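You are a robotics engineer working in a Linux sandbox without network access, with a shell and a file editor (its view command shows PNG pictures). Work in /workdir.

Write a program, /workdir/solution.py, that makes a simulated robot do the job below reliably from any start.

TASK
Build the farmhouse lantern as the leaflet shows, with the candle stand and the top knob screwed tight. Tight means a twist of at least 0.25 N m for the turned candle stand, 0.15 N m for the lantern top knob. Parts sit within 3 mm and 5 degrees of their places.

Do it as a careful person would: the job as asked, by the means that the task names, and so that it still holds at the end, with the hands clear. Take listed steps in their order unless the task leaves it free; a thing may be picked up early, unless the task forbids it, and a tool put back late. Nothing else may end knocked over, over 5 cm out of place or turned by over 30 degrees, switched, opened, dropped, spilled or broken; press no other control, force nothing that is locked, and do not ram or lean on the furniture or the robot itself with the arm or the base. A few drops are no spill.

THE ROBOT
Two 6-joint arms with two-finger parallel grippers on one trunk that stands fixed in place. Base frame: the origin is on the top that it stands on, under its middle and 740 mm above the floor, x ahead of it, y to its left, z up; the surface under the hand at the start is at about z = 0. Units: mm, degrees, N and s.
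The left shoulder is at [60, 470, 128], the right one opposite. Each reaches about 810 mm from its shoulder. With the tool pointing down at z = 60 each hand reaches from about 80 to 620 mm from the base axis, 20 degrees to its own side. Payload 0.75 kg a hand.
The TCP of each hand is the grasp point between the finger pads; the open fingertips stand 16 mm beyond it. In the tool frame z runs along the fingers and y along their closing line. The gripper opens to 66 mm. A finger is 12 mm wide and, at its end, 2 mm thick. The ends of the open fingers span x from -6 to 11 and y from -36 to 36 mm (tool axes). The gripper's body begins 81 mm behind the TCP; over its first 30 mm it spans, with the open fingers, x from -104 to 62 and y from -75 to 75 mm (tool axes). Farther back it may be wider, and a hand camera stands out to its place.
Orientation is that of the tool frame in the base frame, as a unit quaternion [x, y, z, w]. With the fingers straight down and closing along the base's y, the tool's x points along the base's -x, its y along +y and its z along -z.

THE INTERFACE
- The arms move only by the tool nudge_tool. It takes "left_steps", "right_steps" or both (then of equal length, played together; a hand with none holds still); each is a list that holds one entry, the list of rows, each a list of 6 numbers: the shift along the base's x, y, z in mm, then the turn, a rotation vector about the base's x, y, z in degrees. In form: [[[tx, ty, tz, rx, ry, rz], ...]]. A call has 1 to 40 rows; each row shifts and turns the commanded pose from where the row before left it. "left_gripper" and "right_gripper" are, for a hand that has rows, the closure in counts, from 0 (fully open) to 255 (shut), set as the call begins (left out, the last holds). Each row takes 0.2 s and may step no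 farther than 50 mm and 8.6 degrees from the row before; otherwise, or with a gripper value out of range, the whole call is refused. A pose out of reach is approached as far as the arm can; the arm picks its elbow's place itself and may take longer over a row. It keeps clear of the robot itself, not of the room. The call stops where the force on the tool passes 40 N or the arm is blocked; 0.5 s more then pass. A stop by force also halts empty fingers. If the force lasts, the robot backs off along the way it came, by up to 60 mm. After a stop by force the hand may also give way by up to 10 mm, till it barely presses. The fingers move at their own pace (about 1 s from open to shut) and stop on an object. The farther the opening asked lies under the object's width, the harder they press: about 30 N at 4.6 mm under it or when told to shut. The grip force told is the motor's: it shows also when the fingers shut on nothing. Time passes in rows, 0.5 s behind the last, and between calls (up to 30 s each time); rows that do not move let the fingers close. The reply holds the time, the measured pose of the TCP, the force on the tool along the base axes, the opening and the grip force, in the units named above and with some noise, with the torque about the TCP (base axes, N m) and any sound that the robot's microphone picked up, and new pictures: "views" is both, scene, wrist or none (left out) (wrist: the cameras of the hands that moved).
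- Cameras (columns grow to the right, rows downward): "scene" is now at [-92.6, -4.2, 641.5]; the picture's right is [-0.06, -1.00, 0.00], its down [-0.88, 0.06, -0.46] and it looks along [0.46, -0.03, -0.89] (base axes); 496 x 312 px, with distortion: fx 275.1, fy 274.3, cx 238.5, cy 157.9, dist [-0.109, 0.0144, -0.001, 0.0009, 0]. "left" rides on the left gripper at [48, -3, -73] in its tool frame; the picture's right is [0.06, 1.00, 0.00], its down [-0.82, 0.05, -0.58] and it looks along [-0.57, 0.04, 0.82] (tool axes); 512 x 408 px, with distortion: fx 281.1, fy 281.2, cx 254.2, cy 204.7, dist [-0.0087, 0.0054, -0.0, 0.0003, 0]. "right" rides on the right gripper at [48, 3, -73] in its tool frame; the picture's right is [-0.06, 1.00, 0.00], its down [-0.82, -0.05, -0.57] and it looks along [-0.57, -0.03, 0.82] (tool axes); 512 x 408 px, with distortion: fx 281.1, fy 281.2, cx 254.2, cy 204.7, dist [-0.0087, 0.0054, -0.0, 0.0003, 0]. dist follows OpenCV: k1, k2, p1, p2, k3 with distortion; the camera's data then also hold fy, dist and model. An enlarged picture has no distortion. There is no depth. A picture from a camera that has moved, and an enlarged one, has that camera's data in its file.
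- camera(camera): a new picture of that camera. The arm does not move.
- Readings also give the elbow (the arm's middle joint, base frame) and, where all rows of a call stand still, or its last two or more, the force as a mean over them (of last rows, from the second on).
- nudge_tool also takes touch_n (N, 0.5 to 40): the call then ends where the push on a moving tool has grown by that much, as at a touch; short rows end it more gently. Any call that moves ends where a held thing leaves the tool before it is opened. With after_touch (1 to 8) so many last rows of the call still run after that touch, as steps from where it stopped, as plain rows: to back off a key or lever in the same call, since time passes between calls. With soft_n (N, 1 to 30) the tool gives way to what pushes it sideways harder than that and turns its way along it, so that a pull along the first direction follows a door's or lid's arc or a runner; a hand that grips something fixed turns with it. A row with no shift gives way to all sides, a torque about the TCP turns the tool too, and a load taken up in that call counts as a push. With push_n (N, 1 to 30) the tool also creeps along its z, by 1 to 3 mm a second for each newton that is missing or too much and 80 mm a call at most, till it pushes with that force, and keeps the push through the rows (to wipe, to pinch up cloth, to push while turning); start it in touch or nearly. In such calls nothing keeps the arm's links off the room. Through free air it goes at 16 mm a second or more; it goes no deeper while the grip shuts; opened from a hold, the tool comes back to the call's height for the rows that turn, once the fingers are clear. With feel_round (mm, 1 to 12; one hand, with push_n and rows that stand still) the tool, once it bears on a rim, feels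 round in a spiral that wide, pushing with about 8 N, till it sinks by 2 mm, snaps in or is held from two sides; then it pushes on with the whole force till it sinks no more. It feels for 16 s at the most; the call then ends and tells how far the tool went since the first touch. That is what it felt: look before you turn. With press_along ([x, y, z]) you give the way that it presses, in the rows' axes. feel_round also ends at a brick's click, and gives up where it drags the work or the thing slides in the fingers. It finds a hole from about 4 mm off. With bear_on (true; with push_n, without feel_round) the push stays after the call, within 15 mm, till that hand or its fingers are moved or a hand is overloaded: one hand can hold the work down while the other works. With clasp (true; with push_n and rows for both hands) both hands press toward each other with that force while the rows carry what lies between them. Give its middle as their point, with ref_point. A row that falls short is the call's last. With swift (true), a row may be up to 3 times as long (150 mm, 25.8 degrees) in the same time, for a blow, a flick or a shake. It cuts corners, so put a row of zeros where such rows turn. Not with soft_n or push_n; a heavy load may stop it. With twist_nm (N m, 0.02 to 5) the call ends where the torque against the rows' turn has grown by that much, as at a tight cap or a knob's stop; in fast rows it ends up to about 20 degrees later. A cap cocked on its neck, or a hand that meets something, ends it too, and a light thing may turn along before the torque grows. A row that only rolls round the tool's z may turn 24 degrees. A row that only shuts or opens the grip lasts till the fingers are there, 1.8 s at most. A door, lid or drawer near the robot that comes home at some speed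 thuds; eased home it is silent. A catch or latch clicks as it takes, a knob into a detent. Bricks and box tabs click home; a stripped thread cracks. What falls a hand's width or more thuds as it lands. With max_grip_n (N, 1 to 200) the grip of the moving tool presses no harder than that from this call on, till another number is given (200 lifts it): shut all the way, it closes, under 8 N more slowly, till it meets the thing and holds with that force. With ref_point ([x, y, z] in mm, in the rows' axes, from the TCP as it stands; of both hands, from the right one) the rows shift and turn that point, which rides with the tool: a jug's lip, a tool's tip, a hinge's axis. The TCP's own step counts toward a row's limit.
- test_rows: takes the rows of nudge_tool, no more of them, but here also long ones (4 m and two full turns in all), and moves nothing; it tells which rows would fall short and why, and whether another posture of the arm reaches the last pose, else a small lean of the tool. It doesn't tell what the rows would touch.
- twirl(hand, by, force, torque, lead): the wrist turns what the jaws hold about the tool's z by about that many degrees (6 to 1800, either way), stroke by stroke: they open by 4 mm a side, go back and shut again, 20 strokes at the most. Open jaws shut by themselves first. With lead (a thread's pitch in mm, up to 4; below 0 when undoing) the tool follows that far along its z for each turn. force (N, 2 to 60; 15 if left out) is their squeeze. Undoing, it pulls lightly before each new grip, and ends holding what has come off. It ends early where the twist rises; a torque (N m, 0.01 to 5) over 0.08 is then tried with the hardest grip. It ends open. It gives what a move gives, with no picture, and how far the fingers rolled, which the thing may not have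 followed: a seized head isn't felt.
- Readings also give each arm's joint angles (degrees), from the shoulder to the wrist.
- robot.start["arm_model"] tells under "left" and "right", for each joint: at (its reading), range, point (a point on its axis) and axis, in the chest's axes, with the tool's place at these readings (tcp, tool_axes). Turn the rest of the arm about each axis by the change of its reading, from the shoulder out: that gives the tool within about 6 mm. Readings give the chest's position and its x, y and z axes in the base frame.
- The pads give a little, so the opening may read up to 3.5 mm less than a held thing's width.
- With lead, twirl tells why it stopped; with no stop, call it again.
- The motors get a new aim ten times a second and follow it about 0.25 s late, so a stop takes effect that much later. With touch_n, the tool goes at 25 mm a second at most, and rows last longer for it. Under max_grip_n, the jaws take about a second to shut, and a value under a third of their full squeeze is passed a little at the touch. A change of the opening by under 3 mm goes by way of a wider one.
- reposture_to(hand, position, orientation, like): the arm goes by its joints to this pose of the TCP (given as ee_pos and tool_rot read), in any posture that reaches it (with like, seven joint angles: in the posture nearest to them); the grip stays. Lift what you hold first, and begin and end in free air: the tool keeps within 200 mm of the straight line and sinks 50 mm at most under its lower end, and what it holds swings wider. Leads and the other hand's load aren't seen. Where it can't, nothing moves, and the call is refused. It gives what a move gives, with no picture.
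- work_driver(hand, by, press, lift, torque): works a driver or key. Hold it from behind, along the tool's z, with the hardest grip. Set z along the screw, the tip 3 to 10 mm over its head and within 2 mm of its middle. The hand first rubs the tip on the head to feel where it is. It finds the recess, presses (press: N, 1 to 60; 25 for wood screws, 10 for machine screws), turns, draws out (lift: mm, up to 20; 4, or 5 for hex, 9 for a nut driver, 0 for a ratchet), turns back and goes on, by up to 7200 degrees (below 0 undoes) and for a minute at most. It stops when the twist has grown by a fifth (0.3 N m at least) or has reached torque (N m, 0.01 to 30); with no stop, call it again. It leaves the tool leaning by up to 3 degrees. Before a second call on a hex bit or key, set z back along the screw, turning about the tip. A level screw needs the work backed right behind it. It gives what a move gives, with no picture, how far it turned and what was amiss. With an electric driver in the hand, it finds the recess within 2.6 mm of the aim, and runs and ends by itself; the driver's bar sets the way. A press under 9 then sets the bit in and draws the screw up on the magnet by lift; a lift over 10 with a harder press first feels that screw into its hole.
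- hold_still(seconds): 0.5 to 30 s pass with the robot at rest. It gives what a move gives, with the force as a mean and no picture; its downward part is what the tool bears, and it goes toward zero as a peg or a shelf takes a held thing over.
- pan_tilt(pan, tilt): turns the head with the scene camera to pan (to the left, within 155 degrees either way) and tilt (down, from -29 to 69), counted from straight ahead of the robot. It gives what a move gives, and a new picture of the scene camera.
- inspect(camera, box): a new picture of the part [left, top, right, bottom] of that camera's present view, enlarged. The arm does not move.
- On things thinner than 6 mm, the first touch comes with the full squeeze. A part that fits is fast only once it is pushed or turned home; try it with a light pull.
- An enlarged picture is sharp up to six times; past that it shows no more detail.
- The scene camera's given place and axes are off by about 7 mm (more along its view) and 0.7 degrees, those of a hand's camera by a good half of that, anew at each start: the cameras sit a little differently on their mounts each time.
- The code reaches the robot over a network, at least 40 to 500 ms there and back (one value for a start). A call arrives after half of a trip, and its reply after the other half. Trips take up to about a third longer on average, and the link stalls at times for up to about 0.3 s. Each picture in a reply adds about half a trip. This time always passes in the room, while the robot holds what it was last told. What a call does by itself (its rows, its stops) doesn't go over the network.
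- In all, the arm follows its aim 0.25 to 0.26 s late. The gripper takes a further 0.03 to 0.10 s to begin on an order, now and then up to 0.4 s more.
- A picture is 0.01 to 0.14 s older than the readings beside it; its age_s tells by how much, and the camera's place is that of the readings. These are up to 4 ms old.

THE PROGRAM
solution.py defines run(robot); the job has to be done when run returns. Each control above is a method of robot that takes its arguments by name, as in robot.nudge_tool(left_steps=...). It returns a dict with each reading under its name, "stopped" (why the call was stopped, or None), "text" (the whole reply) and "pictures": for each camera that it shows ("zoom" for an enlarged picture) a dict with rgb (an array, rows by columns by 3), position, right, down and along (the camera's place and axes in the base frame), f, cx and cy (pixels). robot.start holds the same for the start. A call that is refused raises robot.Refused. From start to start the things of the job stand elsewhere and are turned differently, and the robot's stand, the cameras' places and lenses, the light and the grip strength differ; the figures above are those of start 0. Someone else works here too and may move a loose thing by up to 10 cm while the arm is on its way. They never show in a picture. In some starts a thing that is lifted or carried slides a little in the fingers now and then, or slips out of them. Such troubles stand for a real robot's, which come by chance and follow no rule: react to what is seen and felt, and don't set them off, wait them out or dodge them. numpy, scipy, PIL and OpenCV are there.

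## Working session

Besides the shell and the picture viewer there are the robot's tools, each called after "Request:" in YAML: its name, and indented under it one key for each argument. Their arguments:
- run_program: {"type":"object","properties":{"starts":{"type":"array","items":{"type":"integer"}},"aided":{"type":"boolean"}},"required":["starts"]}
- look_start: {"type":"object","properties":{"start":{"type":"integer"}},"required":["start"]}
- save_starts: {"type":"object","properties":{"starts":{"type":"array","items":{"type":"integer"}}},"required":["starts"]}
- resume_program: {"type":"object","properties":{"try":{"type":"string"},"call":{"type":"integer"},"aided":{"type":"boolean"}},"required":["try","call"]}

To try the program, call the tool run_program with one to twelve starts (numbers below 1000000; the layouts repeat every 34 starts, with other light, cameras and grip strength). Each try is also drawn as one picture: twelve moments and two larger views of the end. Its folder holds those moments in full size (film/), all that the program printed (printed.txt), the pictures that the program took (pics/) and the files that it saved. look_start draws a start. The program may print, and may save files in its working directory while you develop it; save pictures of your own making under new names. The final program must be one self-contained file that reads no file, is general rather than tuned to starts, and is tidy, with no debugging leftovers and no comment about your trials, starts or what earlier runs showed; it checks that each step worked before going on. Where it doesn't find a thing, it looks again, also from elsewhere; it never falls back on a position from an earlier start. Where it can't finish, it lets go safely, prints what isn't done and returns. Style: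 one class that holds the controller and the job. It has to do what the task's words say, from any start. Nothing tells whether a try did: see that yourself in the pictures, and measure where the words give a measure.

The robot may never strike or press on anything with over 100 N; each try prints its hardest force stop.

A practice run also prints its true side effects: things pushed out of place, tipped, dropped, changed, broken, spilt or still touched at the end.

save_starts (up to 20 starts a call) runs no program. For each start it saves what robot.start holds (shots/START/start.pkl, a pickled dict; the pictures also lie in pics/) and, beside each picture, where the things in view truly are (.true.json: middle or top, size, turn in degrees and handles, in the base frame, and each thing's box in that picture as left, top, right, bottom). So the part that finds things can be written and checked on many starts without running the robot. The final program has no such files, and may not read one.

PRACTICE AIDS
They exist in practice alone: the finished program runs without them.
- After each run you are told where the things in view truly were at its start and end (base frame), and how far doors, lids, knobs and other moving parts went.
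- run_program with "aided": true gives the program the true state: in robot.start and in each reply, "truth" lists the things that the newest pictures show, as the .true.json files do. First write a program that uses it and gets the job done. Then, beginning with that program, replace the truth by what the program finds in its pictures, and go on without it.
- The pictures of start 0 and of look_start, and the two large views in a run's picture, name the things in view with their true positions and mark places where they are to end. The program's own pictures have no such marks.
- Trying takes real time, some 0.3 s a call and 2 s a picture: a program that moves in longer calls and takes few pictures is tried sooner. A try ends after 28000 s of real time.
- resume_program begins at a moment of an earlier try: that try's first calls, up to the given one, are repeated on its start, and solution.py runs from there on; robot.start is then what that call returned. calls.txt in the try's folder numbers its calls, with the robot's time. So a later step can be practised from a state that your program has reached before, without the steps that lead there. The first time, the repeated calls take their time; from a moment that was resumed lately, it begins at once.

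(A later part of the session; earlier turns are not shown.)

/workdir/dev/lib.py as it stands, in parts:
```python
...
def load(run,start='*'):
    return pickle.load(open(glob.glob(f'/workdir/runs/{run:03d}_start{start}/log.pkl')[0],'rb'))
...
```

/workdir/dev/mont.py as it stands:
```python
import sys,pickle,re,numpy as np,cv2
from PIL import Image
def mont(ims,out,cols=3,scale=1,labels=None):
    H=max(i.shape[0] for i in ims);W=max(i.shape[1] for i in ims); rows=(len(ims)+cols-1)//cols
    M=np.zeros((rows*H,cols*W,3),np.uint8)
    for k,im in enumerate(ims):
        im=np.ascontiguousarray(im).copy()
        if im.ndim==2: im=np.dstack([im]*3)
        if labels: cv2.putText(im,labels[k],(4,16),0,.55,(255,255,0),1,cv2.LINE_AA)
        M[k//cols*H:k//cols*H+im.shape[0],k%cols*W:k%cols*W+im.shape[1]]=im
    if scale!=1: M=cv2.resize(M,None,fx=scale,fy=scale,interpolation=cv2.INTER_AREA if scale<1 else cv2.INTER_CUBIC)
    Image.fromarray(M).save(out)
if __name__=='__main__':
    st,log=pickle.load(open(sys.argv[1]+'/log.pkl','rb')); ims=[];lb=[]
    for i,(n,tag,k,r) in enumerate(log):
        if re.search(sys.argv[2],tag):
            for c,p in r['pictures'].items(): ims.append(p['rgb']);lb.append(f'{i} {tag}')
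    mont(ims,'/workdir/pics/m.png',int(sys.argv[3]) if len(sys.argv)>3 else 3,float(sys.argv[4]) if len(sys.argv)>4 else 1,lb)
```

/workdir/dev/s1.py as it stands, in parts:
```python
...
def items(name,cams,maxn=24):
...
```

```bash
cd /workdir; cat src/f_steps.py
```

```text
    # ------------------------------------------------------------ picking up

    def pick_costs(self, arm, body):
        """The cost of each grasp on the body."""
        hands = body.pose @ grasps(body.name)[0]
        costs = self.costs(arm, [hands, backed(hands, 30), backed(hands, STANDOFF)], opening_for(body.name, 9),
                           close=[body] + self.built, ground=self.ground(body.middle))
        return costs + arm.strain(arm.joints_for(shifted(hands, 30 * UP))) / 2

    def put_costs(self, arm, body, seat, hands, pivots=()):
        """The cost of each grasp at a seat; also with the part pivoted between the pads by the given angles.

        The crown should not be hidden from the scene camera. Once it is held, it may be let go a little high."""
        hands = shifted(seat @ hands, LEEWAY * (body is arm.load) * UP)
        stages = [hands @ frame(PAD, rot_y(angle)) @ frame(-PAD) for angle in pivots]
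        stages += [hands, backed(hands, 40), shifted(hands, (PARTS[body.name].clear + 12) * UP)]
        costs = self.costs(arm, stages, opening_for(body.name, 5), close=self.built, without=[body], ground=0)
        if len(self.ribs) == 4:
            sight = seat[:3, 3] + np.outer(range(10, 150, 15), unit(self.scene.place - seat[:3, 3]))
            gaps = hand_shape(PARTS[body.name].width).distance(apply(inverse(hands), sight).reshape(-1, 3))
            costs += np.clip(1 - gaps.reshape(costs.shape + (-1,)).min(axis=-1) / 4, 0, 1.5)
        return costs

    def best_carry(self, body, seats):
        """The cheapest way to take a body to one of the seats: cost, arm, grasp and seat."""
        best = (np.inf, None, None, None)
        hands, drawbacks = grasps(body.name)
        for arm in self.arms:
            picks = self.pick_costs(arm, body)
            kinds = np.flatnonzero(np.isfinite(picks).any(axis=0))
            for seat in seats if len(kinds) else ():
                puts = self.put_costs(arm, body, seat.pose, hands[:, kinds], (-5, 5) if body.name == "rib" else ())
                costs = (picks.min(axis=0) + drawbacks)[kinds] + 1.5 * puts.min(axis=0)
                kind = kinds[costs.argmin()]
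                if costs.min() < best[0]:
                    best = (costs.min(), arm, hands[picks[:, kind].argmin(), kind], seat)
        return best

    def sight_part(self, arm, body, reach, earlier=()):
        """Measures a part from the hand that is about to take it, with any earlier views of it. Returns the view."""
        view, before = self.picture_of(arm.camera, [body], reach + 4), body.pose
        body.pivot = body.shape.middle
        outlines = self.fit_anew([(view, body)], {body: [reach, reach, 2.5, 0.5, 0.5, 4]}, reach=reach, tries=4)
        if body.name in self.lost and body in self.loose and not earlier:
            flat, body.pose = (1.15 * match(outlines), body.pose, outlines), before
            outlines = self.fit_anew([(view, body)], {body: ASKEW}, reach=reach, tries=30, scatter=ASKEW)
            _, body.pose, outlines = max(flat, (match(outlines), body.pose, outlines), key=lambda item: item[0])
        if outlines[0].support < 0.55 or outlines[0].strength < 0.04:
            body.pose = before
            if body in self.loose:
                self.doubt(body)
            raise Mishap(f"the {body.name} is not where it was")
        view.camera = Node(arm.name, arm.camera.pose)
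        if earlier:
            self.fit([(each, body) for each in (view, *earlier)], {body: [2, 2, 2, 0.5, 0.5, 2]}, widths=(1, 0.6, 0.35))
        return view

    def sight_load(self, arm, slips=SLIPS):
        """Looks how the part sits in the fingers, and tells whether it has slipped. Only a clearly better match counts."""
        body, held, scene, fits = arm.load, arm.load.local, Node("scene", self.scene.pose), []
        views = [self.picture_of(arm.camera, [body], 10), self.picture_of(scene, [body], 25)]
        slips = [np.zeros(6), *promising(views, body, slips, self.screens, 4)]
        for slip, spread, favour in [(slips[0], STEADY, 1.2)] + [(slip, IN_HAND, 1) for slip in slips]:
            body.local, scene.local = held, self.scene.pose
            body.nudge(slip)
            outlines = self.fit_anew([(view, body) for view in views], {body: spread, scene: LOCAL_SPREAD}, reach=3, tries=2)
            fits.append((favour * match(outlines), body.local))
        body.local = max(fits, key=lambda item: item[0])[1]
        return np.linalg.norm(body.drift(held) / [9, 9, 9, 15, 15, 15]) > 1

    def clasp(self, arm, body, grasp):
        self.settle(arm, body.pose @ grasp, 1.5)
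        self.grip(arm, 0)
        if not PARTS[body.name].width - 6 < arm.opening < PARTS[body.name].width + 3:
            raise Mishap(f"the fingers did not get hold of the {body.name}")

    def hold(self, arm, body, grasp):
        """Notes a part as the hand's load. The pads have centred it and turned it flat to themselves."""
        body.attach(arm.hand)
        along = unit(grasp[2, :3] * [1, 0, 1])
        body.pivot, body.axes = apply(grasp, PAD), np.c_[np.cross([0, 1, 0], along), [0, 1, 0], along]
        drift, body.local = body.drift(inverse(grasp)), inverse(grasp)
        body.nudge(drift * [1, 0, 1, 0, 1, 0])
        self.forget(body)
        self.loose.append(body)
        arm.load = body

    def pick(self, arm, body, grasp):
        """Takes hold of a loose part, if the grasp still suits it when it is seen from close by."""
        arm.bias, reckoned = np.zeros(6), body.middle
        self.travel(arm, arm.joints_for(backed(body.pose @ grasp, STANDOFF)), opening_for(body.name, 9))
        view = self.sight_part(arm, body, 20)
        hands = shifted(body.pose @ grasp, np.outer([0, 1], reckoned - body.middle) * [1, 1, 0])
        room = {"close": self.bodies, "without": [body], "ground": self.ground(body.middle) - 3}
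        if self.gaps(arm, arm.joints_for(hands), arm.opening, **room).max() < -12:
            raise Mishap(f"the {body.name} lies otherwise than it seemed")
        self.settle(arm, backed(body.pose @ grasp, 24), 2.5)
        self.sight_part(arm, body, 4, [view])
        self.clasp(arm, body, grasp)
        arm.source = body.pose
        self.hold(arm, body, grasp)

    def lift(self, arm):
        self.retreat(arm, 70 * UP)
        if self.sight_load(arm):
            raise Mishap(f"the {arm.load.name} has slid in the fingers")

    # ------------------------------------------------------------ putting in place

    def seats(self, name):
        """The places where a part may go next, each riding on what carries it."""
        part = PARTS[name]
        if name != "rib":
            return [Node(name, frame(part.seat * UP), parent=self.part(part.support))]
        seats = [Node(name, pose @ frame([MORTISE_RADIUS, 0, part.seat]), parent=self.floor)
                 for pose in turned(range(0, 360, 90))]
        return [seat for seat in seats if all(np.linalg.norm(seat.place - rib.place) > 30 for rib in self.ribs)]

    def observe(self, arm, body, spread):
        """Measures the hand and a part against what has been built, with the hand's camera and the scene camera.

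        Each look begins with everything as it ought to be, so that no error is carried on. Returns the part's outlines."""
        others = [other for other in self.built if other is not body]
        for other in others[1:]:
            other.local = other.rest
        arm.bias = np.zeros(6)
        arm.hand.pose, high = arm.pose_at(arm.joints), self.part("block")
        near = self.picture_of(arm.camera, [body], 8)
        wide = self.picture_of(arm.camera, [high] if high else [self.floor] + self.ribs, 20 if high else 6)
        scene = Node("scene", self.scene.pose)
        far = self.picture(scene, np.vstack([apply(body.pose, body.shape.corners), body.place - 40 * UP]), 25)
        free = {arm.hand: HAND_SPREAD, scene: LOCAL_SPREAD}
        free.update({other: WOBBLE[other.name] for other in others if other.name in WOBBLE})
        expected = {node: node.local for node in (*free, body)}
        plain = [other for other in others if other.name not in ("dish", "chimney", "ring")]
        self.fit([(view, other) for view in (wide, far) for other in plain], free, widths=(4, 2.5, 1.2))
        arm.hand.axes = axes_along(body.middle - arm.camera.place)
        self.fit_anew([(near, body), (far, body)], {body: spread, arm.hand: [0.2, 0.2, 2, FIXED, FIXED, FIXED]}, reach=3)
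        arm.hand.axes = np.eye(3)
        outlines = self.fit([(view, other) for other in others + [body] for view in (near, wide, far)],
                            {**free, body: spread}, widths=(1.5, 0.8, 0.4), expected=expected)
        arm.bias = step_between(expected[arm.hand], arm.hand.pose)
        return outlines[-3:]

    def holding(self, arm, seat, height, offset=(0, 0)):
        """The hand's pose that has its load that high over a seat."""
        return seat.pose @ frame([*offset, height]) @ inverse(arm.load.local)

    def hover(self, arm, seat, height, within, offset=(0, 0)):
        self.settle(arm, self.holding(arm, seat, height, offset), within, arm.load.local[:3, 3])

    def height_over(self, arm, seat):
        """Looks how high the load is over its seat. A slip along its axis is noted; a lean is left to its guide."""
        before = arm.load.local
        self.sight_load(arm, np.outer([-6, 6], np.eye(6)[2]))
        arm.load.local = before @ frame(apply(inverse(before), arm.load.local[:3, 3]) * UP)
        return seat.locate(arm.load)[2]

    def lower(self, arm, seat, height, speed, offset):
        """Lowers the load toward that height over its seat, and tells the height that it has reached."""
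        self.glide(arm, self.holding(arm, seat, height, offset), speed, pressing=True, touch_n=20)
        return self.height_over(arm, seat)

    def wiggle(self, arm, seat, height, offset):
        """Turns the load to and fro while it is aimed at that height, so that it slides down a chamfer."""
        poses = seat.pose @ frame([*offset, height], rot_z(4 * np.sin(np.arange(1, 17) * np.pi / 4)))
        self.drive({arm: arm.joints_for(poses @ inverse(arm.load.local))}, pressing=True)
        return self.height_over(arm, seat)

    def sink(self, arm, seat, height, enough, speed, offset):
        """Lowers the load, with a wiggle where it stays higher than enough, and tells the height that it has reached."""
        reached = self.lower(arm, seat, height, speed, offset)
        return reached if reached < enough else self.wiggle(arm, seat, height - 2, offset)

    def approach(self, arm, seat):
        """Brings the load over its seat, turned as suits the arm best; anew if it has slipped or the lantern has moved."""
        body, part = arm.load, PARTS[arm.load.name]
        turns = symmetries(body.name)
        arm.bias = np.zeros(6)
        for _ in range(4):
            costs = self.put_costs(arm, body, seat.pose, turns @ inverse(body.local))
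            if not np.isfinite(costs).any():
                break
            seat.local = seat.local @ turns[costs.argmin()]
            goals = arm.joints_for(np.array([self.holding(arm, seat, part.clear + rise) for rise in (30, 21, 12)]))
            self.travel(arm, goals[np.isfinite(arm.strain(goals)).argmax()])
            if not self.sight_load(arm) and self.look_at_floor() < 6:
                self.observe(arm, body, IN_HAND)
                if part.clear > part.entry:
                    self.hover(arm, seat, part.clear + 7, 2.0)
                    self.observe(arm, body, IN_HAND)
                    self.hover(arm, seat, part.clear + 5, 1.5)
                    if self.glide(arm, self.holding(arm, seat, part.entry + 7), 0.15, touch_n=20):
                        raise Mishap(f"something is in the way of the {body.name}")
                return
        raise Mishap(f"the {body.name} cannot be put in place as it is held")

    def push_home(self, arm, seat, offset=(0, 0)):
        """Takes the load down its guide, and tells the height that it has reached."""
        rest = resting_height(arm.load.name)
        return self.sink(arm, seat, rest - 5, rest + 2, 0.15, offset)

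    def caught(self, arm):
        """Pulls lightly at the knob, and tells whether the roof comes along, as it does once the thread has caught."""
        roof, spread, start = self.part("roof"), [0.5, 0.5, 5, 1, 1, FIXED], arm.pose_at(arm.aim)
        before = self.glimpse(roof, spread)[2]
        self.glide(arm, shifted(arm.hand.pose, 7 * UP), 0.3)
        if self.glimpse(roof, spread)[2][2, 3] < before[2, 3] + 3:
            return False
        self.glide(arm, start, 0.06, pressing=True, touch_n=20)
        return True

    def enter(self, arm, seat):
        """Takes the load into its guide and down to where it rests. Where it sticks, it is eased and aimed anew.

        The hand's camera sees distance worst, so later tries aim nearer and farther."""
        body, part = arm.load, PARTS[arm.load.name]
        rest, height = resting_height(body.name), part.entry
        deep_enough = rest + 1.7 if body.name in SCREWS else min(part.entry / 2, 12)
        for attempt, farther in enumerate((0, 0, 1.5, -1.5, 3, -3)):
            self.hover(arm, seat, height + 5, 2.0)
            if attempt:
                self.look_at_floor()
            self.observe(arm, body, IN_HAND)
            if not np.isfinite(self.put_costs(arm, body, seat.pose, inverse(body.local)[None])[0]):
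                raise Mishap(f"the {body.name} has turned too far in the fingers")
            offset = -farther * unit(seat.locate(arm.camera)[:2])
            self.hover(arm, seat, height + 3, 1.0, offset)
            inside = height + 1 - 0.6 * part.probe
            height = self.sink(arm, seat, max(height - part.probe, rest - 5), inside, 0.06, offset)
            if height < inside:
                height = self.push_home(arm, seat, offset)
            if height > deep_enough or body.name == "knob":
                self.observe(arm, body, IN_HAND)
                height = min(seat.locate(body)[2], part.entry)
            if height < deep_enough and np.hypot(*seat.locate(body)[:2]) < (2.3 if body.name == "knob" else 6):
                return
            if body.name == "knob" and self.caught(arm):
                return
            height = part.entry if height < deep_enough else height
            self.glide(arm, self.holding(arm, seat, height + 5, offset), 0.3)
        raise Mishap(f"the {body.name} does not go in")

    def release(self, arm, body, distance=40):
        arm.load = None
        self.grip(arm, opening_for(body.name, 5))
        self.retreat(arm, -distance * arm.hand.pose[:3, 2])

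    def shows(self, arm, body):
        """Measures a part that is thought to be in the lantern, and tells whether it is there at all."""
        before = body.local
        outlines = self.observe(arm, body, [0.2, 0.2, 2, 1, 1, 1] if body.name == "rib" else [1, 1, 2, 2, 2, 1])
        if clarity(outlines) > (0.07 if body.shape.rough else 0.1):
            return True
        body.local = before
        return False

    def seated(self, body, seat, leeway=2.3):
        return seat.locate(body)[2] < resting_height(body.name) + leeway and lean_of(inverse(seat.pose) @ body.pose) < 4

    def install(self, body, seat, height=0.0):
        """Notes a part as resting on its seat, or as that high over it if that is higher."""
        body.attach(seat.parent)
        body.rest, body.pivot = shifted(seat.local, resting_height(body.name) * UP), 10 * UP
        body.local = shifted(seat.local, max(height, resting_height(body.name)) * UP)
        self.forget(body)
        self.built.append(body)

    def leave(self, arm, seat):
        """Lets go of the load in its place. Where it stays high, the hand takes it again and works it down."""
        body, grasp = arm.load, inverse(arm.load.local)
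        for leeway in (2.3, 3.0, 4.0):
            if not arm.load:
                self.clasp(arm, body, grasp)
                self.hold(arm, body, grasp)
                self.wiggle(arm, seat, resting_height(body.name) - 10, (0, 0))
            self.install(body, seat, seat.locate(body)[2] / 2)
            self.release(arm, body)
            if not self.shows(arm, body):
                break
            if self.seated(body, seat, leeway):
                body.local = body.rest
                return
        self.lose(body)
        raise Mishap(f"the {body.name} does not sit in its place")

    def guided(self, body, seat):
        """Whether the body is in the guide of that seat."""
        *across, height = seat.locate(body)
        return np.hypot(*across) < 4 and -15 < height < PARTS[body.name].entry - 2

    def put(self, arm, seat):
        """Puts the part that the hand has taken hold of in its place. It may be in its guide already."""
        if self.guided(arm.load, seat):
            turns = seat.pose @ symmetries(arm.load.name)
            seat.pose = turns[(turns[:, :3, 0] @ arm.load.pose[:3, 0]).argmax()]
            self.push_home(arm, seat)
        else:
            self.lift(arm)
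            self.approach(arm, seat)
            self.enter(arm, seat)
        self.leave(arm, seat)

    def spots(self, body, count):
        """Free places on the table, well apart and handy for both arms, at which a part may be set down."""
        places = box(range(130, 470, 30), range(-420, 421, 30), [0])
        room = self.room_at(places, [body])
        order = np.argsort(np.linalg.norm(places - [250, 0, 0], axis=1) - 3 * np.minimum(room - body.size, 60))
        chosen = []
        for place in places[order[room[order] > body.size + 10]]:
            if len(chosen) < count and all(np.linalg.norm(place - other) > 100 for other in chosen):
                chosen.append(place)
        poses = rests(body.name)[0]
        return [shifted(poses[len(poses) // 2], place + self.ground(place) * UP) for place in chosen]

    def set_down(self, arm, poses):
        """Puts the load down on the table, in the first of these poses of it that the hand can give it."""
        body = arm.load
        for rise, pose in itertools.product((0, LEEWAY, 3 * LEEWAY), poses):
            hands = shifted(pose, rise * UP) @ symmetries(body.name) @ inverse(body.local)
            costs = self.costs(arm, [hands, backed(hands, 40), shifted(hands, 30 * UP)], opening_for(body.name, 5),
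                               close=[body], ground=self.ground(apply(pose, body.shape.middle)) - 1.5)
            if np.isfinite(costs).any():
                break
        else:
            raise Mishap(f"the {body.name} cannot be set down")
        hand = hands[costs.argmin()]
        pose = shifted(hand @ body.local, -rise * UP)
        self.travel(arm, arm.joints_for(shifted(hand, 30 * UP)))
        self.settle(arm, shifted(hand, 12 * UP), 3)
        self.glide(arm, shifted(hand, -2 * UP), 0.2, pressing=True)
        body.attach(None)
        body.pose = pose
        self.release(arm, body)

    def best_relay(self, body):
        """The cheapest way to a place on the table from which a part is easier to put in: cost, arm, grasp and place."""
        best, own = (np.inf, None, None, None), body.pose
        for pose in self.spots(body, 7):
            cost, arm, grasp, _ = self.best_carry(body, [Node(body.name, pose)])
            if cost < best[0]:
                body.pose = pose
                cost += self.best_turn(body)[0] if body.name == "rib" else self.best_carry(body, self.seats(body.name))[0]
                body.pose = own
                best = min(best, (cost, arm, grasp, pose), key=lambda item: item[0])
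        return best

    # ------------------------------------------------------------ turning

    def swing(self, arm, axis, angle, weight, speed, shift=np.zeros(3), **options):
        """Turns the hand clockwise about an upright axis that rides on it, while it presses down with that force.

        Tells whether it was stopped, and how far it has turned."""
        shares, start = np.linspace(0, 1, int(angle / 5) + 2), arm.pose_at(arm.aim)
        path = arm.joints_for(shifted(swung(start, apply(start, axis), -angle * shares), shares[:, None] * shift))
        fine = (np.abs(np.diff(path, axis=0, prepend=path[:1])) < 25) & (path > arm.LOW - 4) & (path < arm.HIGH + 4)
        path = path[np.logical_and.accumulate(fine.all(axis=1))]
        if len(path) < 2:
            return None, 0.0
        rows = arm.paced(path, speed)
        stopped = self.drive({arm: np.vstack([rows[:1], arm.bearing(rows, weight)])}, pressing=True, **options)
        return stopped, angle * shares[np.abs(path - arm.joints).sum(axis=1).argmin()]

    def best_stroke(self, body, wanted):
        """The arm and the grasp that can turn a screwed part farthest toward the wanted angle, and how far that is."""
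        hands = frame(PARTS[body.name].grip * UP, tool(0, np.arange(0, 81, 10))) @ frame(-PAD * UP)
        hands = turned(range(0, -360, -10))[:, None] @ hands
        poses, opening = body.pose @ hands, opening_for(body.name, 9)
        strokes = []
        for arm in self.arms:
            starts, costs = (self.costs(arm, [poses, backed(poses, 30)], opening, close=self.built, without=ignored)
                             for ignored in ([body], self.built))
            joints = arm.joints_for(poses)
            smooth = np.abs(np.roll(joints, -1, axis=0) - joints).max(axis=2) < 22
            for limit, fewest, drawback in ((3.5, 4, 0), (9, 2, 500)):
                for first, kind in np.argwhere(starts < limit):
                    run = np.roll(costs[:, kind], -first)
                    count = np.argmin(np.r_[(run[1:] < limit) & np.roll(smooth[:, kind], -first)[:-1], False])
                    angle = min(10 * count, wanted)
                    worth = angle - 10 * (run[:int(angle / 10) + 1].mean() + starts[first, kind]) - 5 * kind
                    if count >= fewest:
                        strokes.append((worth - drawback, arm, hands[first, kind], angle))
        if not strokes:
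            raise Mishap(f"no hand can turn the {body.name}")
        return max(strokes, key=lambda stroke: stroke[0])[1:]

    def take_to_turn(self, body, wanted):
        """Takes hold of a screwed part. Returns the arm, the part's axis in the hand, and how far the hand can turn."""
        arm, grasp, angle = self.best_stroke(body, wanted)
        seated = body.local
        try:
            self.travel(arm, arm.joints_for(backed(body.pose @ grasp, 30)), opening_for(body.name, 9))
            self.sight_part(arm, body, 5)
            self.clasp(arm, body, grasp)
            return arm, apply(inverse(arm.hand.pose), body.place) * [1, 0, 1], angle
        finally:
            body.local = seated

    def stroke(self, body, wanted):
        """Turns a screwed part on by one stroke, and pulls it further where it resists.

        Tells how far it turned freely, and whether it then held against the twist."""
        *_, twist, weight = SCREWS[body.name]
        arm, axis, angle = self.take_to_turn(body, wanted)
        before = self.floor.pose
        stopped, angle = self.swing(arm, axis, angle - 12, weight, 1.3 if wanted > 90 else 0.5, twist_nm=twist)
        if stopped:
            self.swing(arm, axis, 20, weight, 0.25)
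        self.release(arm, body, 30)
        self.look_at_floor()
        along = -step_between(before, self.floor.pose)[5]
        return max(angle - along, 0), bool(stopped) or along > 15

    def screw(self, body):
        """Screws a part down till it has gone the thread's length and holds against the twist in stroke after stroke."""
        name, thread, seat = body.name, SCREWS[body.name], frame(PARTS[body.name].seat * UP)
        firm = 0
        while firm < (2 if self.wound[name] > 0.8 * thread.turn else 6):
            angle, held = self.stroke(body, 90 if firm else 372)
            firm = held + firm * (held and angle < 45)
            self.wound[name] += max(angle, 10)
            body.local = body.rest = shifted(seat, thread.height * max(1 - self.wound[name] / thread.turn, 0) * UP)
            if self.wound[name] > 1.6 * thread.turn:
                break
        body.local = body.rest = seat
        if not self.shows(max(self.arms, key=lambda arm: arm.away), body) or body.local[2, 3] > seat[2, 3] + 2.5:
            self.wound[name] = 0.5 * thread.turn
            raise Mishap(f"the {name} is not screwed down")
        body.local = seat
        self.tight.append(body)

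    def berth(self):
        """A free place for the lantern, close to where it first stood, that the arms reach well."""
        places = self.site + np.array([radius * level(angle) for radius in (0, 14, 27, 40) for angle in range(0, 360, 20)])
        cramped = np.maximum(118 - self.room_at(places, self.built), 0)
        return places[(np.linalg.norm(places - HANDY, axis=1) + 5 * cramped).argmin()]

    def turn_floor(self, wanted):
        """Turns the lantern clockwise by its candle stand, which that keeps tight."""
        stand = self.part("stand")
        arm, axis, angle = self.take_to_turn(stand, wanted)
        before, shift = arm.hand.pose, np.clip(self.berth() - self.floor.place, -22, 22) * min(angle / 60, 1)
        self.swing(arm, axis, angle + 7, 1.0, 0.7, shift)
        self.floor.pose = frame(apply(arm.hand.pose, axis) * [1, 1, 0],
                                rot_z(step_between(before, arm.hand.pose)[5]) @ self.floor.pose[:3, :3])
        self.release(arm, stand, 45)
        self.look_at_floor()

    def best_turn(self, rib):
        """The cost of putting a rib in, and how far the lantern should first be turned clockwise for that."""
        own, seats, costs = self.floor.pose, self.seats("rib"), {}
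        for angle in range(0, 360, 15):
            if min(costs.values(), default=np.inf) > 2.5 + angle / 90:
                self.floor.pose = swung(own, own[:3, 3], [-angle])[0]
                costs[angle] = self.best_carry(rib, seats)[0] + 2 * (angle > 0) + angle / 90
        self.floor.pose = own
        return min((cost, angle) for angle, cost in costs.items())
```

```bash
cd /workdir; cat src/g_top.py
```

```text
    # ------------------------------------------------------------ checking and recovering

    def clear_hands(self):
        """Sets down what a hand holds, unless that is in its guide, and takes both arms out of the way."""
        for arm in self.arms:
            body = arm.load
            if body and any(self.guided(body, seat) for seat in self.seats(body.name)):
                self.lose(body)
                self.release(arm, body)
            elif body:
                if self.gaps(arm, arm.joints[None], arm.opening, True)[0] < 15:
                    self.retreat(arm, (PARTS[body.name].clear + 15) * UP)
                self.sight_load(arm)
                self.set_down(arm, [arm.source] * (self.ground(arm.source[:3, 3]) < FLOOR_TOP) + self.spots(body, 9))
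            elif arm.away and self.gaps(arm, arm.joints[None], arm.opening)[0] < 15:
                self.grip(arm, min(arm.opening + 12, 66))
                self.retreat(arm, -40 * arm.hand.pose[:3, 2])
        for arm in self.arms:
            if arm.away:
                self.travel(arm, arm.home)

    def glimpse(self, body, spread):
        """How clearly the scene camera shows a part in the lantern, how many points of its outline, and its pose."""
        view, known = self.picture_of(self.scene, [body], 10 + 2 * spread[2]), body.local
        outlines = self.fit_anew([(view, body)], {body: spread}, tries=10, scatter=spread)
        result, body.local = (clarity(outlines), len(outlines[0].points), body.local), known
        return result

    def examine(self, body):
        """Tells from a close look with a hand's camera whether a part is in the lantern."""
        for arm in sorted(self.arms, key=lambda arm: np.linalg.norm(arm.shoulder - body.middle)):
            for joints in self.viewpoints(arm, body.middle, (15, 30, 45), (body.size + 130, body.size + 170))[:1]:
                arm.bias = np.zeros(6)
                self.travel(arm, joints, 66)
                there = self.shows(arm, body)
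                self.travel(arm, arm.home)
                if there:
                    return True
        return False

    def review(self):
        """Checks that each part that has been put in is still in its place."""
        self.look_at_floor()
        for body in self.built[1:]:
            if self.glimpse(body, [0.7, 0.7, 1, 0.7, 0.7, 0.7])[0] < 0.11 and not self.examine(body):
                self.lose(body)

    def search_seats(self, name):
        """Looks whether a part that was lost near the lantern has come to rest in its guide."""
        for seat in self.seats(name):
            if self.missing(name) and np.linalg.norm((self.lost.get(name, UP) - self.floor.place)[:2]) < 110:
                body = Node(name, seat.pose, SHAPES[name])
                self.install(body, seat)
                clear, count, body.local = self.glimpse(body, [0.7, 0.7, PARTS[name].entry / 3, 1, 1, 1])
                if (clear < 0.02 and count > 100) or not self.examine(body):
                    self.forget(body)
                elif not self.seated(body, seat):
                    self.forget(body)
                    body.attach(None)
                    self.loose.append(body)

    def recover(self):
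        """After a mishap: frees the hands, and finds out anew where everything is."""
        self.clear_hands()
        self.review()
        self.search_seats(self.undone()[0])
        self.resurvey()
        self.scout()

    # ------------------------------------------------------------ the job as a whole

    def undone(self):
        """The steps of the leaflet that are still to do, in their order."""
        done = collections.Counter(body.name for body in self.built if body.name not in SCREWS or body in self.tight)
        return [name for index, name in enumerate(STEPS) if done[name] < STEPS[:index + 1].count(name)]

    def work_on(self, name):
        """Takes a step of the leaflet, or prepares it."""
        if name in SCREWS and self.part(name):
            return self.screw(self.part(name))
        bodies = [body for body in self.loose if body.name == name]
        if not bodies:
            raise Mishap(f"the {name} was not found")
        bodies.sort(key=lambda body: np.linalg.norm(body.middle - self.floor.place))
        costs = np.array([min(self.pick_costs(arm, body).min() for arm in self.arms) for body in bodies])
        body = bodies[np.argmax(costs <= costs.min() + 2)]
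        self.look_at_floor()
        cost, angle = self.best_turn(body) if name == "rib" else (np.inf, 0)
        if angle and cost < AWKWARD + 4:
            return self.turn_floor(angle)
        carry = self.best_carry(body, self.seats(name))
        cost, arm, grasp, pose = self.best_relay(body) if carry[0] > AWKWARD else carry
        if cost + 4 < carry[0]:
            self.pick(arm, body, grasp)
            self.lift(arm)
            return self.set_down(arm, [pose])
        cost, arm, grasp, seat = carry
        if arm is None:
            self.doubt(body)
            raise Mishap(f"no hand can take the {name} to its place")
        self.pick(arm, body, grasp)
        return self.put(arm, seat)

    def assemble(self):
        """Works through the leaflet. A step that goes wrong is tried again, in another way where there is one."""
        rounds, mishap = collections.Counter(), None
        while steps := self.undone():
            rounds[len(steps)] += 1
            if rounds[len(steps)] > 12:
                raise mishap or Mishap(f"no headway is made with the {steps[0]}")
            try:
                if mishap:
                    self.recover()
                    mishap = None
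                for name in self.undone()[:1]:
                    self.work_on(name)
                if len(self.undone()) < len(steps):
                    self.setbacks.clear()
                if not self.undone():
                    self.clear_hands()
                    self.review()
            except Mishap as trouble:
                mishap = trouble
                self.setbacks += [arm.hand.pose for arm in self.arms if arm.away]

    def prepare(self):
        """Surveys the table and calibrates the cameras and the arms; where that fails, with the head turned otherwise."""
        for pan, tilt in ((0, 58), (6, 54), (-6, 62)):
            try:
                self.survey(pan, tilt)
                self.calibrate_cameras()
                self.calibrate_arms()
                return self.scout()
            except Mishap as trouble:
                mishap = trouble
                self.clear_hands()
        raise mishap

    def build(self):
        try:
            self.prepare()
            self.assemble()
        except Mishap as mishap:
            print(f"Giving up: {mishap}. Not done: {', '.join(self.undone())}.")
        with contextlib.suppress(Mishap):
            self.clear_hands()


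def run(robot):
    LanternBuilder(robot).build()
```

```bash
cd /workdir; cat dev/tr.sh; cat dev/tt.sh; cat dev/x5.py; cat dev/harness.py | head -150; W=200 dev/tr.sh 27 12 '.' 146 160 | head -70
```

```text
#!/bin/bash
# tr.sh RUN pattern [from to] : filtered trace
f=$(ls -d /workdir/runs/$(printf %03d $((10#${1%%_*})))_start${2:-*} | head -1)/trace.txt
awk -v a=${4:-0} -v b=${5:-99999} '{ if ($2 ~ /s$/ && $1+0>0) n=$1+0; if (n>=a && n<=b) print }' $f | grep -E "$3" | sed -E 's/\[[0-9]+ calls [0-9.]+s\]//; s/ +/ /g; s/\(3,0.40,3,2,5,0.01\)//; s/\(1,1,2,2,2,2\)//' | cut -c1-${W:-210}
#!/bin/bash
# tt.sh "layout seed slip" ... : toy runs, two at a time
cd /workdir
printf '%s\n' "$@" | xargs -P2 -I{} sh -c 'set -- {}; timeout 1500 python3 dev/toy.py $1 $2 $3 > /tmp/toy_$1_$2.txt 2>&1'
for a in "$@"; do set -- $a; echo "== $a"; grep -v 'missing in layout \[\]' /tmp/toy_$1_$2.txt | sed 's/[a-z]*:in //g; s/np.float64//g' | cut -c1-200 | tail -5; grep -E 'work_on.*MISHAP|TOY|Error' runs/$((900+$2))_start$1/trace.txt | sed -E 's/ +/ /g' | cut -c1-130 | head -${H:-14}; done
def main(b):
    b.build(); print('undone',b.undone())

# ================================================================ development harness
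import os, pickle, time, sys, glob, traceback, resource
np.set_printoptions(precision=1, suppress=True, linewidth=200)
CAP=2900
_NAMES={'lantern floor':'floor','small glass dish':'dish','flameless votive':'votive','glass chimney':'chimney','lantern rib':'rib','lantern crown block':'block','tin lantern roof':'roof','boxwood ring':'ring','large spacer bead':'bead','turned candle stand':'stand','lantern top knob':'knob','lantern rib tray':'tray','lantern parts tray':'tray','lantern leaflet':'leaflet'}
class _P(pickle.Pickler):
    def persistent_id(s,o):
        if isinstance(o,type) and o.__name__ in('Node','Arm','View'): return ('c',o.__name__)
        if isinstance(o,(Lathe,Solid)): return ('s',next((k for k,v in SHAPES.items() if v is o),None))
class _U(pickle.Unpickler):
    def persistent_load(s,p): return globals()[p[1]] if p[0]=='c' else SHAPES.get(p[1])
def _draw(view,outs):
    im=view.rgb.copy()
    for o in outs:
        if not len(o.points): continue
        px=view.project(apply(o.body.pose,o.points))[0] if not hasattr(o,'px') else o.px
        for (u,v),w in zip(px,o.w): cv2.circle(im,(int(np.clip(u,-9,9999)*16),int(np.clip(v,-9,9999)*16)),11,(0,255,0) if w>.3 else (255,0,0),-1,cv2.LINE_AA,4)
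    return im
class Tap:
    def __init__(s,robot,n=0):
        s.r=robot; s.start=robot.start; s.n=n; s.f=open('log.pkl','wb'); s.t=robot.start.get('time_s',0); s.truth={}; s.ov={}; s.last=robot.start
        s.out=open('trace.txt','w'); os.makedirs('ov',exist_ok=True); os.makedirs('st',exist_ok=True); s.dump('start',{},robot.start); s.t0=time.time(); s.b=None; s.m=[]; s.outs=[]
    def dump(s,name,k,r):
        q=dict(r); q['pictures']={c:{**p,'rgb':cv2.imencode('.png',p['rgb'],[cv2.IMWRITE_PNG_COMPRESSION,1])[1]} for c,p in r['pictures'].items()}
        pickle.dump((s.n,name,k,q),s.f); s.f.flush()
        seen={}
        for o in r.get('truth') or []: seen.setdefault(_NAMES.get(o['name'],o['name']),[]).append(o)
        s.truth.update(seen)
    def say(s,*a): print('%4d %5.0fs'%(s.n,s.t),*a,file=s.out,flush=True)
    def flush(s):
        for v,outs in s.ov.items(): cv2.imwrite('ov/%04d.jpg'%getattr(v,'n',s.n),_draw(v,list(outs.values())[-14:])[...,::-1],[cv2.IMWRITE_JPEG_QUALITY,92])
        s.ov={}
    def __getattr__(s,name):
        if name=='Refused': return s.r.Refused
        def f(**k):
            if time.time()-s.t0>CAP: raise TimeoutError('cap')
            if name!='inspect' or len(s.ov)>6: s.flush()
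            r=getattr(s.r,name)(**k); s.n+=1; s.t=r.get('time_s',s.t); s.dump(name,k,r)
            if 'left_ee_pos' in r: s.last=r
            extra=[l for l in r['text'].split('\n') if not l.startswith(('left','right','time_s','chest','head','truth'))]
            extra=[l for l in extra if l and not l.startswith('stops so far')]
            if name!='inspect' and (r['stopped'] or extra): s.say('   !!',name,'|'.join(extra).replace('; the commanded pose is now the measured one','')[:300])
            return r
        return f
_fit=fit
def fit(pairs,free,*a,**k):
    outs=_fit(pairs,free,*a,**k)
    if sys._getframe(1).f_code.co_name=='fit_anew' and len(a)>2 and a[2][0]>1: return outs
    for o in outs:
        if len(o.points):
            o.px=o.view.project(apply(o.body.pose,o.points))[0]; o.w=o.misses(.5)[1] if o.found is not None else np.zeros(len(o.px))
            TAP.ov.setdefault(o.view,{})[o.body]=o
    TAP.outs=outs
    return outs
_vinit=View.__init__
def _vi(s,*a): _vinit(s,*a); s.n=TAP.n
View.__init__=_vi
def _short(a):
    if isinstance(a,(Arm,Node)): return a.name
    if isinstance(a,np.floating): return '%.2f'%a
    if isinstance(a,np.ndarray): return str(a[:3,3]) if a.shape==(4,4) else str(a) if a.size<=8 else 'arr'
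    if isinstance(a,(list,tuple)): return '('+','.join(map(_short,a[:6]))+')'
    if isinstance(a,float): return '%.2f'%a
    if isinstance(a,(View,dict,Outline)): return '.'
    return str(a)[:30]
def _sup(): return ' '.join('%s:%s %.2f/%d'%(o.view.camera.name[0],o.body.name[:3],np.mean(o.w>.3),len(o.points)) for o in TAP.outs if len(o.points)>15)
def _true(b):
    "true offset of a body's box middle from the floor's axis, against the believed one"
    T=TAP.truth
    if b is None or b.name not in T or 'floor' not in T: return ''
    c=b.shape.corners; m=apply(b.pose,(c.min(0)+c.max(0))/2)-TAP.b.floor.place
    o=min(T[b.name],key=lambda o:np.linalg.norm(np.array(o['centre'])-np.array(T['floor'][0]['centre'])*[1,1,0]-m))
    return 'rel %s true %s tilt %.1f/%s yaw %s'%(m,np.array(o['centre'])-np.array(T['floor'][0]['centre'])*[1,1,0],lean_of(b.pose),o['tilt'],o['yaw'])
def _state(b,path):
    with open(path,'wb') as f: _P(f).dump({k:v for k,v in b.__dict__.items() if k!='robot'})
def _trace(name,after=None):
    f=getattr(LanternBuilder,name,None)
    if f is None: return
    def g(s,*a,**k):
        t=time.process_time(); n=TAP.n; pre={x:x.local for x in s.bodies}
        if name in('observe','resurvey','sight_part','sight_load','review','work_on'): _state(s,'st/%04d.pkl'%n if name!='work_on' else 'st/w%04d.pkl'%n)
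        try: r=f(s,*a,**k)
        except Mishap as e: TAP.say(name,*map(_short,a),'MISHAP',e,_sup() if name in('sight_part','look_at_floor') else ''); raise
        if name in('best_carry','best_turn') and sys._getframe(1).f_code.co_name in('best_turn','best_relay'): return r
        TAP.say(name,*map(_short,a[:4]),'->',_short(r) if r is not None and name not in('observe',) else '','[%d calls %.1fs]'%(TAP.n-n,time.process_time()-t),after(s,a,r,pre) if after else '')
        return r
    setattr(LanternBuilder,name,g)
def _mv(b,pre): return b.drift(pre[b]) if b in pre else ''
def _loose(s,*_): return ' '.join('%s%s/%.0f'%(x.name[:4],x.middle.round(),lean_of(x.pose)) for x in s.loose)+' MISSING '+str([n for n in PARTS if s.missing(n)])
_trace('travel',lambda s,a,r,p:a[0].joints)
_trace('settle',lambda s,a,r,p:step_between(a[1],a[0].hand.pose))
_trace('sight_floor',lambda s,a,r,p:(step_between(a[0].hand.pose,r) if r is not None else '',_sup()))
_trace('sight_part',lambda s,a,r,p:'moved %s %s like %.2f'%(_mv(a[1],p),_sup(),s.likeness(TAP.outs[0])))
_trace('sight_load',lambda s,a,r,p:'moved %s %s w %.1f'%(_mv(a[0].load,p),_sup(),a[0].opening))
_trace('observe',lambda s,a,r,p:'agree %.2f bias %s body %s\n             %s\n             %s'%(agreement(r),a[0].bias,_mv(a[1],p),_sup(),_true(a[1])))
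_trace('lower',lambda s,a,r,p:'xy %s F %s %s'%(apply(inverse(a[1].pose),a[0].load.place)[:2],a[0].force,_true(a[0].load)))
_trace('wiggle',lambda s,a,r,p:'xy %s F %s %s'%(apply(inverse(a[1].pose),a[0].load.place)[:2],a[0].force,_true(a[0].load)))
_trace('grip',lambda s,a,r,p:(a[0].opening,a[0].squeeze))
_trace('swing',lambda s,a,r,p:'%s %s F %s T %s'%(a[0].joints,a[0].hand.place,a[0].force,(a[0].torque*100).round()))
_trace('turn_floor',lambda s,a,r,p:'%s floor %s'%(_raw('stand'),_raw('floor')))
_trace('stroke',lambda s,a,r,p:'wound %.0f %s floor %s'%(s.wound[a[0].name],_raw(a[0].name),_raw('floor')))
_trace('look_at_floor',lambda s,a,r,p:'%s %.1f %s'%(s.floor.place[:2],heading_of(s.floor.pose[:3,0]),_sup()))
_trace('glimpse')
_trace('search',lambda s,a,r,p:'' if r[1] is None else '%s lean %.0f | %s'%(r[1].middle,lean_of(r[1].pose),_raw(a[1])))
_trace('seated',lambda s,a,r,p:'%s lean %.1f'%((inverse(a[1].pose)@a[0].pose)[:3,3],lean_of(inverse(a[1].pose)@a[0].pose)))
def _raw(n): return ' '.join('%s y%s t%s'%(o['centre'],o['yaw'],o['tilt']) for o in TAP.truth.get(n,[]))
for _n in('survey','resurvey','scout'): _trace(_n,_loose)
for _n in('best_carry','best_stroke','best_turn','best_relay','pick','put','screw','calibrate_cameras','clear_hands','set_down','shows','examine','review','search_seats','recover','lose','work_on'): _trace(_n)
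def checkpoint(b,tag):
    _state(b,'ck_%04d.pkl'%TAP.n)
    TAP.say('==== CHECKPOINT',tag,'real %.0fs cpu %.0fs'%(time.time()-TAP.t0,time.process_time()))
_work=LanternBuilder.work_on
def _w(b,name):
    n=len(b.undone()); _work(b,name)
    if len(b.undone())<n or name in SCREWS: checkpoint(b,name)
LanternBuilder.work_on=_w
def run(robot):
    global TAP
    TAP=Tap(robot,RESUME[1] if RESUME else 0)
    if RESUME:
        b=LanternBuilder.__new__(LanternBuilder); b.__dict__=_U(open('/workdir/runs/%s/ck_%04d.pkl'%RESUME,'rb')).load(); b.robot=TAP
        for a in b.arms: a.hand.shape=hand_shape(round(a.opening))
        if 'left_ee_pos' in robot.start:
            for a in b.arms:
                j=a.joints; a.read(robot.start)
                if np.abs(j-a.joints).max()>2.5: print('RESUME MISMATCH',j,a.joints); return
    else: b=LanternBuilder(TAP)
    TAP.b=b
    try: main(b)
    except Exception as e: print("EXC",repr(e)); TAP.say(traceback.format_exc()[-1500:])
    finally: TAP.flush(); TAP.say('END real %.0fs cpu %.0fs rss %.0f MB'%(time.time()-TAP.t0,time.process_time(),resource.getrusage(0).ru_maxrss/1024))
 149 339s settle right [401.9 -33.3 93.8] 1.50 -> [ 1. 1.1 4.8 0.3 -0.3 -0.1]
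 150 342s grip right 0 -> (57.0, 27.0)
 151 350s swing right [-1.6 0. 61.7] 258 11.00 -> (None,258.00) [ 51.6 46.2 43.4 3.5 92.2 121.7] [401.4 -31.4 95.1] F [5.8 7.1 8.4] T [4. 1. 8.]
 152 352s grip right 66 -> (66.1, 0.1)
 154 354s look_at_floor -> 0.36 [401.9 -34. ] 79.4 s:flo 0.90/347 s:sta 0.79/250
 154 354s stroke stand 372 -> (257.91,False) wound 399 [395.0, -34.0, 63.0] y-41.0 t0 floor [395.0, -34.0, 22.0] y-100.0 t0
 154 354s best_stroke stand 372 -> (right,[ 0. -0. 57.],290) 
 156 360s travel right [ 52. 42.6 44.7 1.6 91.9 -145.3] 66 -> [ 50.5 59.8 11.8 6.4 114.7 35.7]
 157 360s sight_part right stand 5 -> . moved [ 2.3 -0.5 1.2 0.5 0. -0.1] r:sta 0.91/329 like 0.33
 157 360s settle right [403.1 -31.9 93.8] 1.50 MISHAP the right hand cannot go straight there 
 157 360s stroke stand 372 MISHAP the right hand cannot go straight there 
 157 360s screw stand MISHAP the right hand cannot go straight there 
 157 360s work_on stand MISHAP the right hand cannot go straight there 
 158 366s travel right [-20.3 -36.4 102.5 3.6 104.5 -19.1] -> [-22.5 -35.8 98.2 5.8 107.4 -21. ]
 158 366s clear_hands -> 
 159 366s look_at_floor -> 0.46 [402.3 -34.1] 79.5 s:flo 0.79/379 s:sta 0.81/366
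 160 366s glimpse dish (0.70,0.70,1,0.70,0.70,0.70) -> (0.70,0.34,178,[-0. -0.3 29.5]) 
```

```bash
cd /workdir/dev; cat lib.py | head -60; cat > /tmp/q1.py <<'E'
import sys; sys.path.insert(0,'/workdir/dev')
from lib import *
import pickle
f=open('/workdir/runs/027_start12/log.pkl','rb')
while True:
    try: n,name,k,q=pickle.load(f)
    except EOFError: break
    if 146<=n<=158 and name!='inspect':
        rows=np.array(k.get('right_steps',[[]])[0]) if 'right_steps' in k else None
        print(n,name,{a:b for a,b in k.items() if 'steps' not in a}, None if rows is None else (len(rows),rows.sum(0).round(1)), q['stopped'], q['right_ee_pos'], q['right_joint angles'], q['right_contact_force'])
        print('    ',[l for l in q['text'].split('\n') if not l.startswith(('left','right','time_s','chest','head','truth'))])
    if n>158: break
E
python3 /tmp/q1.py
```

```text
import os
os.environ["OMP_NUM_THREADS"]=os.environ["OPENBLAS_NUM_THREADS"]="1"
import glob,pickle,sys
exec(compile("".join(open(_f).read() for _f in sorted(glob.glob("/workdir/src/*.py"))),"/workdir/dev/all.py","exec"))
from mont import mont
np.set_printoptions(precision=2,suppress=True,linewidth=170)
def campose(p): 
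    R=np.c_[p['right'],p['down'],p['along']]; u,s,v=np.linalg.svd(R); return frame(p['position'],u@v)
def load(run,start='*'):
    return pickle.load(open(glob.glob(f'/workdir/runs/{run:03d}_start{start}/log.pkl')[0],'rb'))
def tagged(log,tag):
    return [r for n,t,k,r in log if t==tag and r['pictures']][0]
def mkview(r,cam=None):
    p=list(r['pictures'].values())[0]; return View(p,cam or Node('cam',campose(p)))
def draw(view,outs,k=1,gam=1):
    im=cv2.resize(view.rgb,None,fx=k,fy=k,interpolation=cv2.INTER_CUBIC)
    if gam!=1: im=(255*(im/255.)**gam).astype(np.uint8)
    for o in outs:
        if o.view is not view or not len(o.points): continue
        px=view.project(apply(o.body.pose,o.points))[0]
        w=o.misses(.5)[1] if o.found is not None else np.ones(len(px))
        for (u,v),ww in zip((px+.5)*k-.5,w): cv2.circle(im,(int(u*16),int(v*16)),14,(0,255,0) if ww>.3 else (255,0,0),-1,cv2.LINE_AA,4)
    return im
def shapefit(make,p0,sig,items,rounds=(1.5,1,.6,.4,.3,.3),verbose=True):
    "items: (view, body, free). Refits the shape's parameters along with the poses."
    p0=np.array(p0,float); p=p0.copy(); sig=np.broadcast_to(np.array(sig,float),p.shape); act=np.flatnonzero(sig>0)
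    def edges_like(ref,shape,eye):
        def cp(a,b):
            for k in('ring','ring_angle','side','side_share','line','share'):
                if hasattr(a,k): setattr(b,k,getattr(a,k))
            for x,y in zip(getattr(a,'turned',[]),getattr(b,'turned',[])): cp(x,y)
        cp(ref,shape); return shape.edges(eye)[0]
    for w in rounds:
        sh=make(p); alts=[make(p+np.eye(len(p))[j]*.02) for j in act]; outs=[]
        n=len(act)+6*len(items); A=np.zeros((n,n)); b=np.zeros(n)
        A[range(len(act)),range(len(act))]=1/sig[act]**2; b[:len(act)]=-(p-p0)[act]/sig[act]**2
        for i,(v,body,fr) in enumerate(items):
            body.shape=sh; o=fit([(v,body)],{body:fr},widths=(w,))[0]; o=Outline(v,body); o.search(2*w); outs.append(o)
            m,wt=o.misses(w); P,ways=o.gradients(); eye=apply(inverse(body.pose),v.camera.place); J=np.zeros((len(m),n))
            for j,a in enumerate(alts): J[:,j]=((edges_like(sh,a,eye)[o.index]-o.points)@body.pose[:3,:3].T*ways).sum(1)/.02
            s=len(act)+6*i; J[:,s:s+6]=np.c_[ways,np.radians(np.cross(P-body.place,ways))]
            wt=wt/(.15**2+(.5/o.scale)**2)*.3; A+=(J.T*wt)@J; b+=J.T@(wt*m); A[range(s,s+6),range(s,s+6)]+=1/np.array(fr,float)**2
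        d=np.linalg.solve(A,b); p[act]+=d[:len(act)]
        for i,(v,body,fr) in enumerate(items): body.pose=stepped(body.pose,d[len(act)+6*i:][:6])
    sd=np.zeros(len(p)); sd[act]=np.sqrt(np.diag(np.linalg.inv(A)))[:len(act)]
    outs=[]
    for v,body,fr in items: body.shape=make(p); outs+=fit([(v,body)],{body:fr},widths=(.35,))
    if verbose: print(p,'\n sd',sd,'\n support',[round(o.support,2) for o in outs])
    return p,outs
def undist(p):
    if 'dist' not in p: return p
    K=np.array([[p['f'],0,p['cx']],[0,p['fy'],p['cy']],[0,0,1]]); K2=K.copy(); K2[1,1]=p['f']
    q=dict(p); q['rgb']=cv2.undistort(p['rgb'],K,np.array(p['dist']),None,K2); return q
def toolpose(r,h): return frame(r[h+'_ee_pos'],Rotation.from_quat(r[h+'_tool_rot']).as_matrix())
def mount(r,h): return inverse(toolpose(r,h))@campose(r['pictures'][h])
class Lines:
    def __init__(s,sh): s.edges=sh.edges
    def hides(s,P,e): return np.zeros(len(P),bool)
def rundir(run): return glob.glob('/workdir/runs/%03d_start%s'%(int(str(run).split('_')[0]),(str(run).split('_')+['*'])[1]))[0]
class Log(dict):
146 nudge_tool {} (7, array([ -2.4,   2.1, -25.3,   2.7,  -0.3,  -0. ])) None [392.2, -32.6, 86.7] [52.3, 42.9, 0.0, 51.0, 1.4, 85.5, -135.2] [6.2, 9.0, 0.1]
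     []
147 nudge_tool {} (5, array([ 1.8, -0. ,  6.9,  0.2, -0.1, -0.1])) None [394.1, -31.5, 98.8] [52.2, 42.9, 0.0, 48.9, 1.4, 87.2, -135.3] [4.9, 6.4, 1.6]
     []
148 nudge_tool {} (5, array([-0.1, -0.6, -2.9, -0.1,  0.1, -0.1])) None [393.0, -33.9, 90.4] [52.1, 42.8, 0.0, 50.5, 1.4, 86.3, -135.2] [1.1, 0.9, -2.2]
     []
149 nudge_tool {} (5, array([ 0.6,  0.7,  1.7,  0.2, -0.1,  0. ])) None [395.0, -31.5, 98.4] [52.1, 42.8, 0.0, 49.0, 1.4, 87.0, -135.2] [5.3, 5.5, 1.7]
     []
150 nudge_tool {'right_gripper': 255} (7, array([0., 0., 0., 0., 0., 0.])) None [395.3, -32.5, 98.3] [52.0, 42.8, 0.0, 49.1, 1.4, 86.9, -135.3] [4.7, 5.1, 0.9]
     []
151 nudge_tool {'twist_nm': 0.3} (40, array([  -3.4,   -3. ,  -16.9,  -12.1,   -2.7, -257.7])) None [393.5, -30.5, 94.9] [51.6, 46.3, 0.0, 43.4, 3.5, 92.2, 121.7] [5.8, 7.1, 8.4]
     []
152 nudge_tool {'right_gripper': 0} (3, array([ 2.3,  4.5, 15.6,  0.9,  1.8,  0.6])) None [393.3, -30.3, 104.3] [51.0, 48.7, 0.0, 37.1, 5.2, 97.7, 121.7] [-7.6, -8.7, -2.1]
     []
153 nudge_tool {} (8, array([ 1.8,  0.5, 30.3, -0.3,  2.4,  0.1])) None [395.0, -29.0, 119.2] [50.3, 60.5, 0.0, 11.5, 7.5, 114.3, 123.1] [0.6, 1.6, -2.3]
     []
155 nudge_tool {} (40, array([ -0.1,  -1.3,   7.9,  24.1, -10.2, 226.5])) None [394.9, -27.6, 129.6] [50.1, 58.8, 0.0, 12.9, 8.4, 113.3, 56.1] [1.5, 1.4, -0.8]
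     []
156 nudge_tool {} (11, array([-0.8, -3.1, -4.7,  0.8, -2.2, 39.5])) None [395.2, -31.0, 124.1] [50.5, 59.9, 0.0, 11.8, 6.4, 114.6, 35.7] [0.8, 1.1, -2.7]
     []
158 nudge_tool {} (25, array([-165.2, -489. ,  205.9,    1.7,  -17.1,  -18.9])) None [228.1, -518.6, 349.9] [-22.5, -35.8, 0.0, 98.1, 5.8, 107.4, -21.0] [-0.2, 0.6, 1.7]
     []
```

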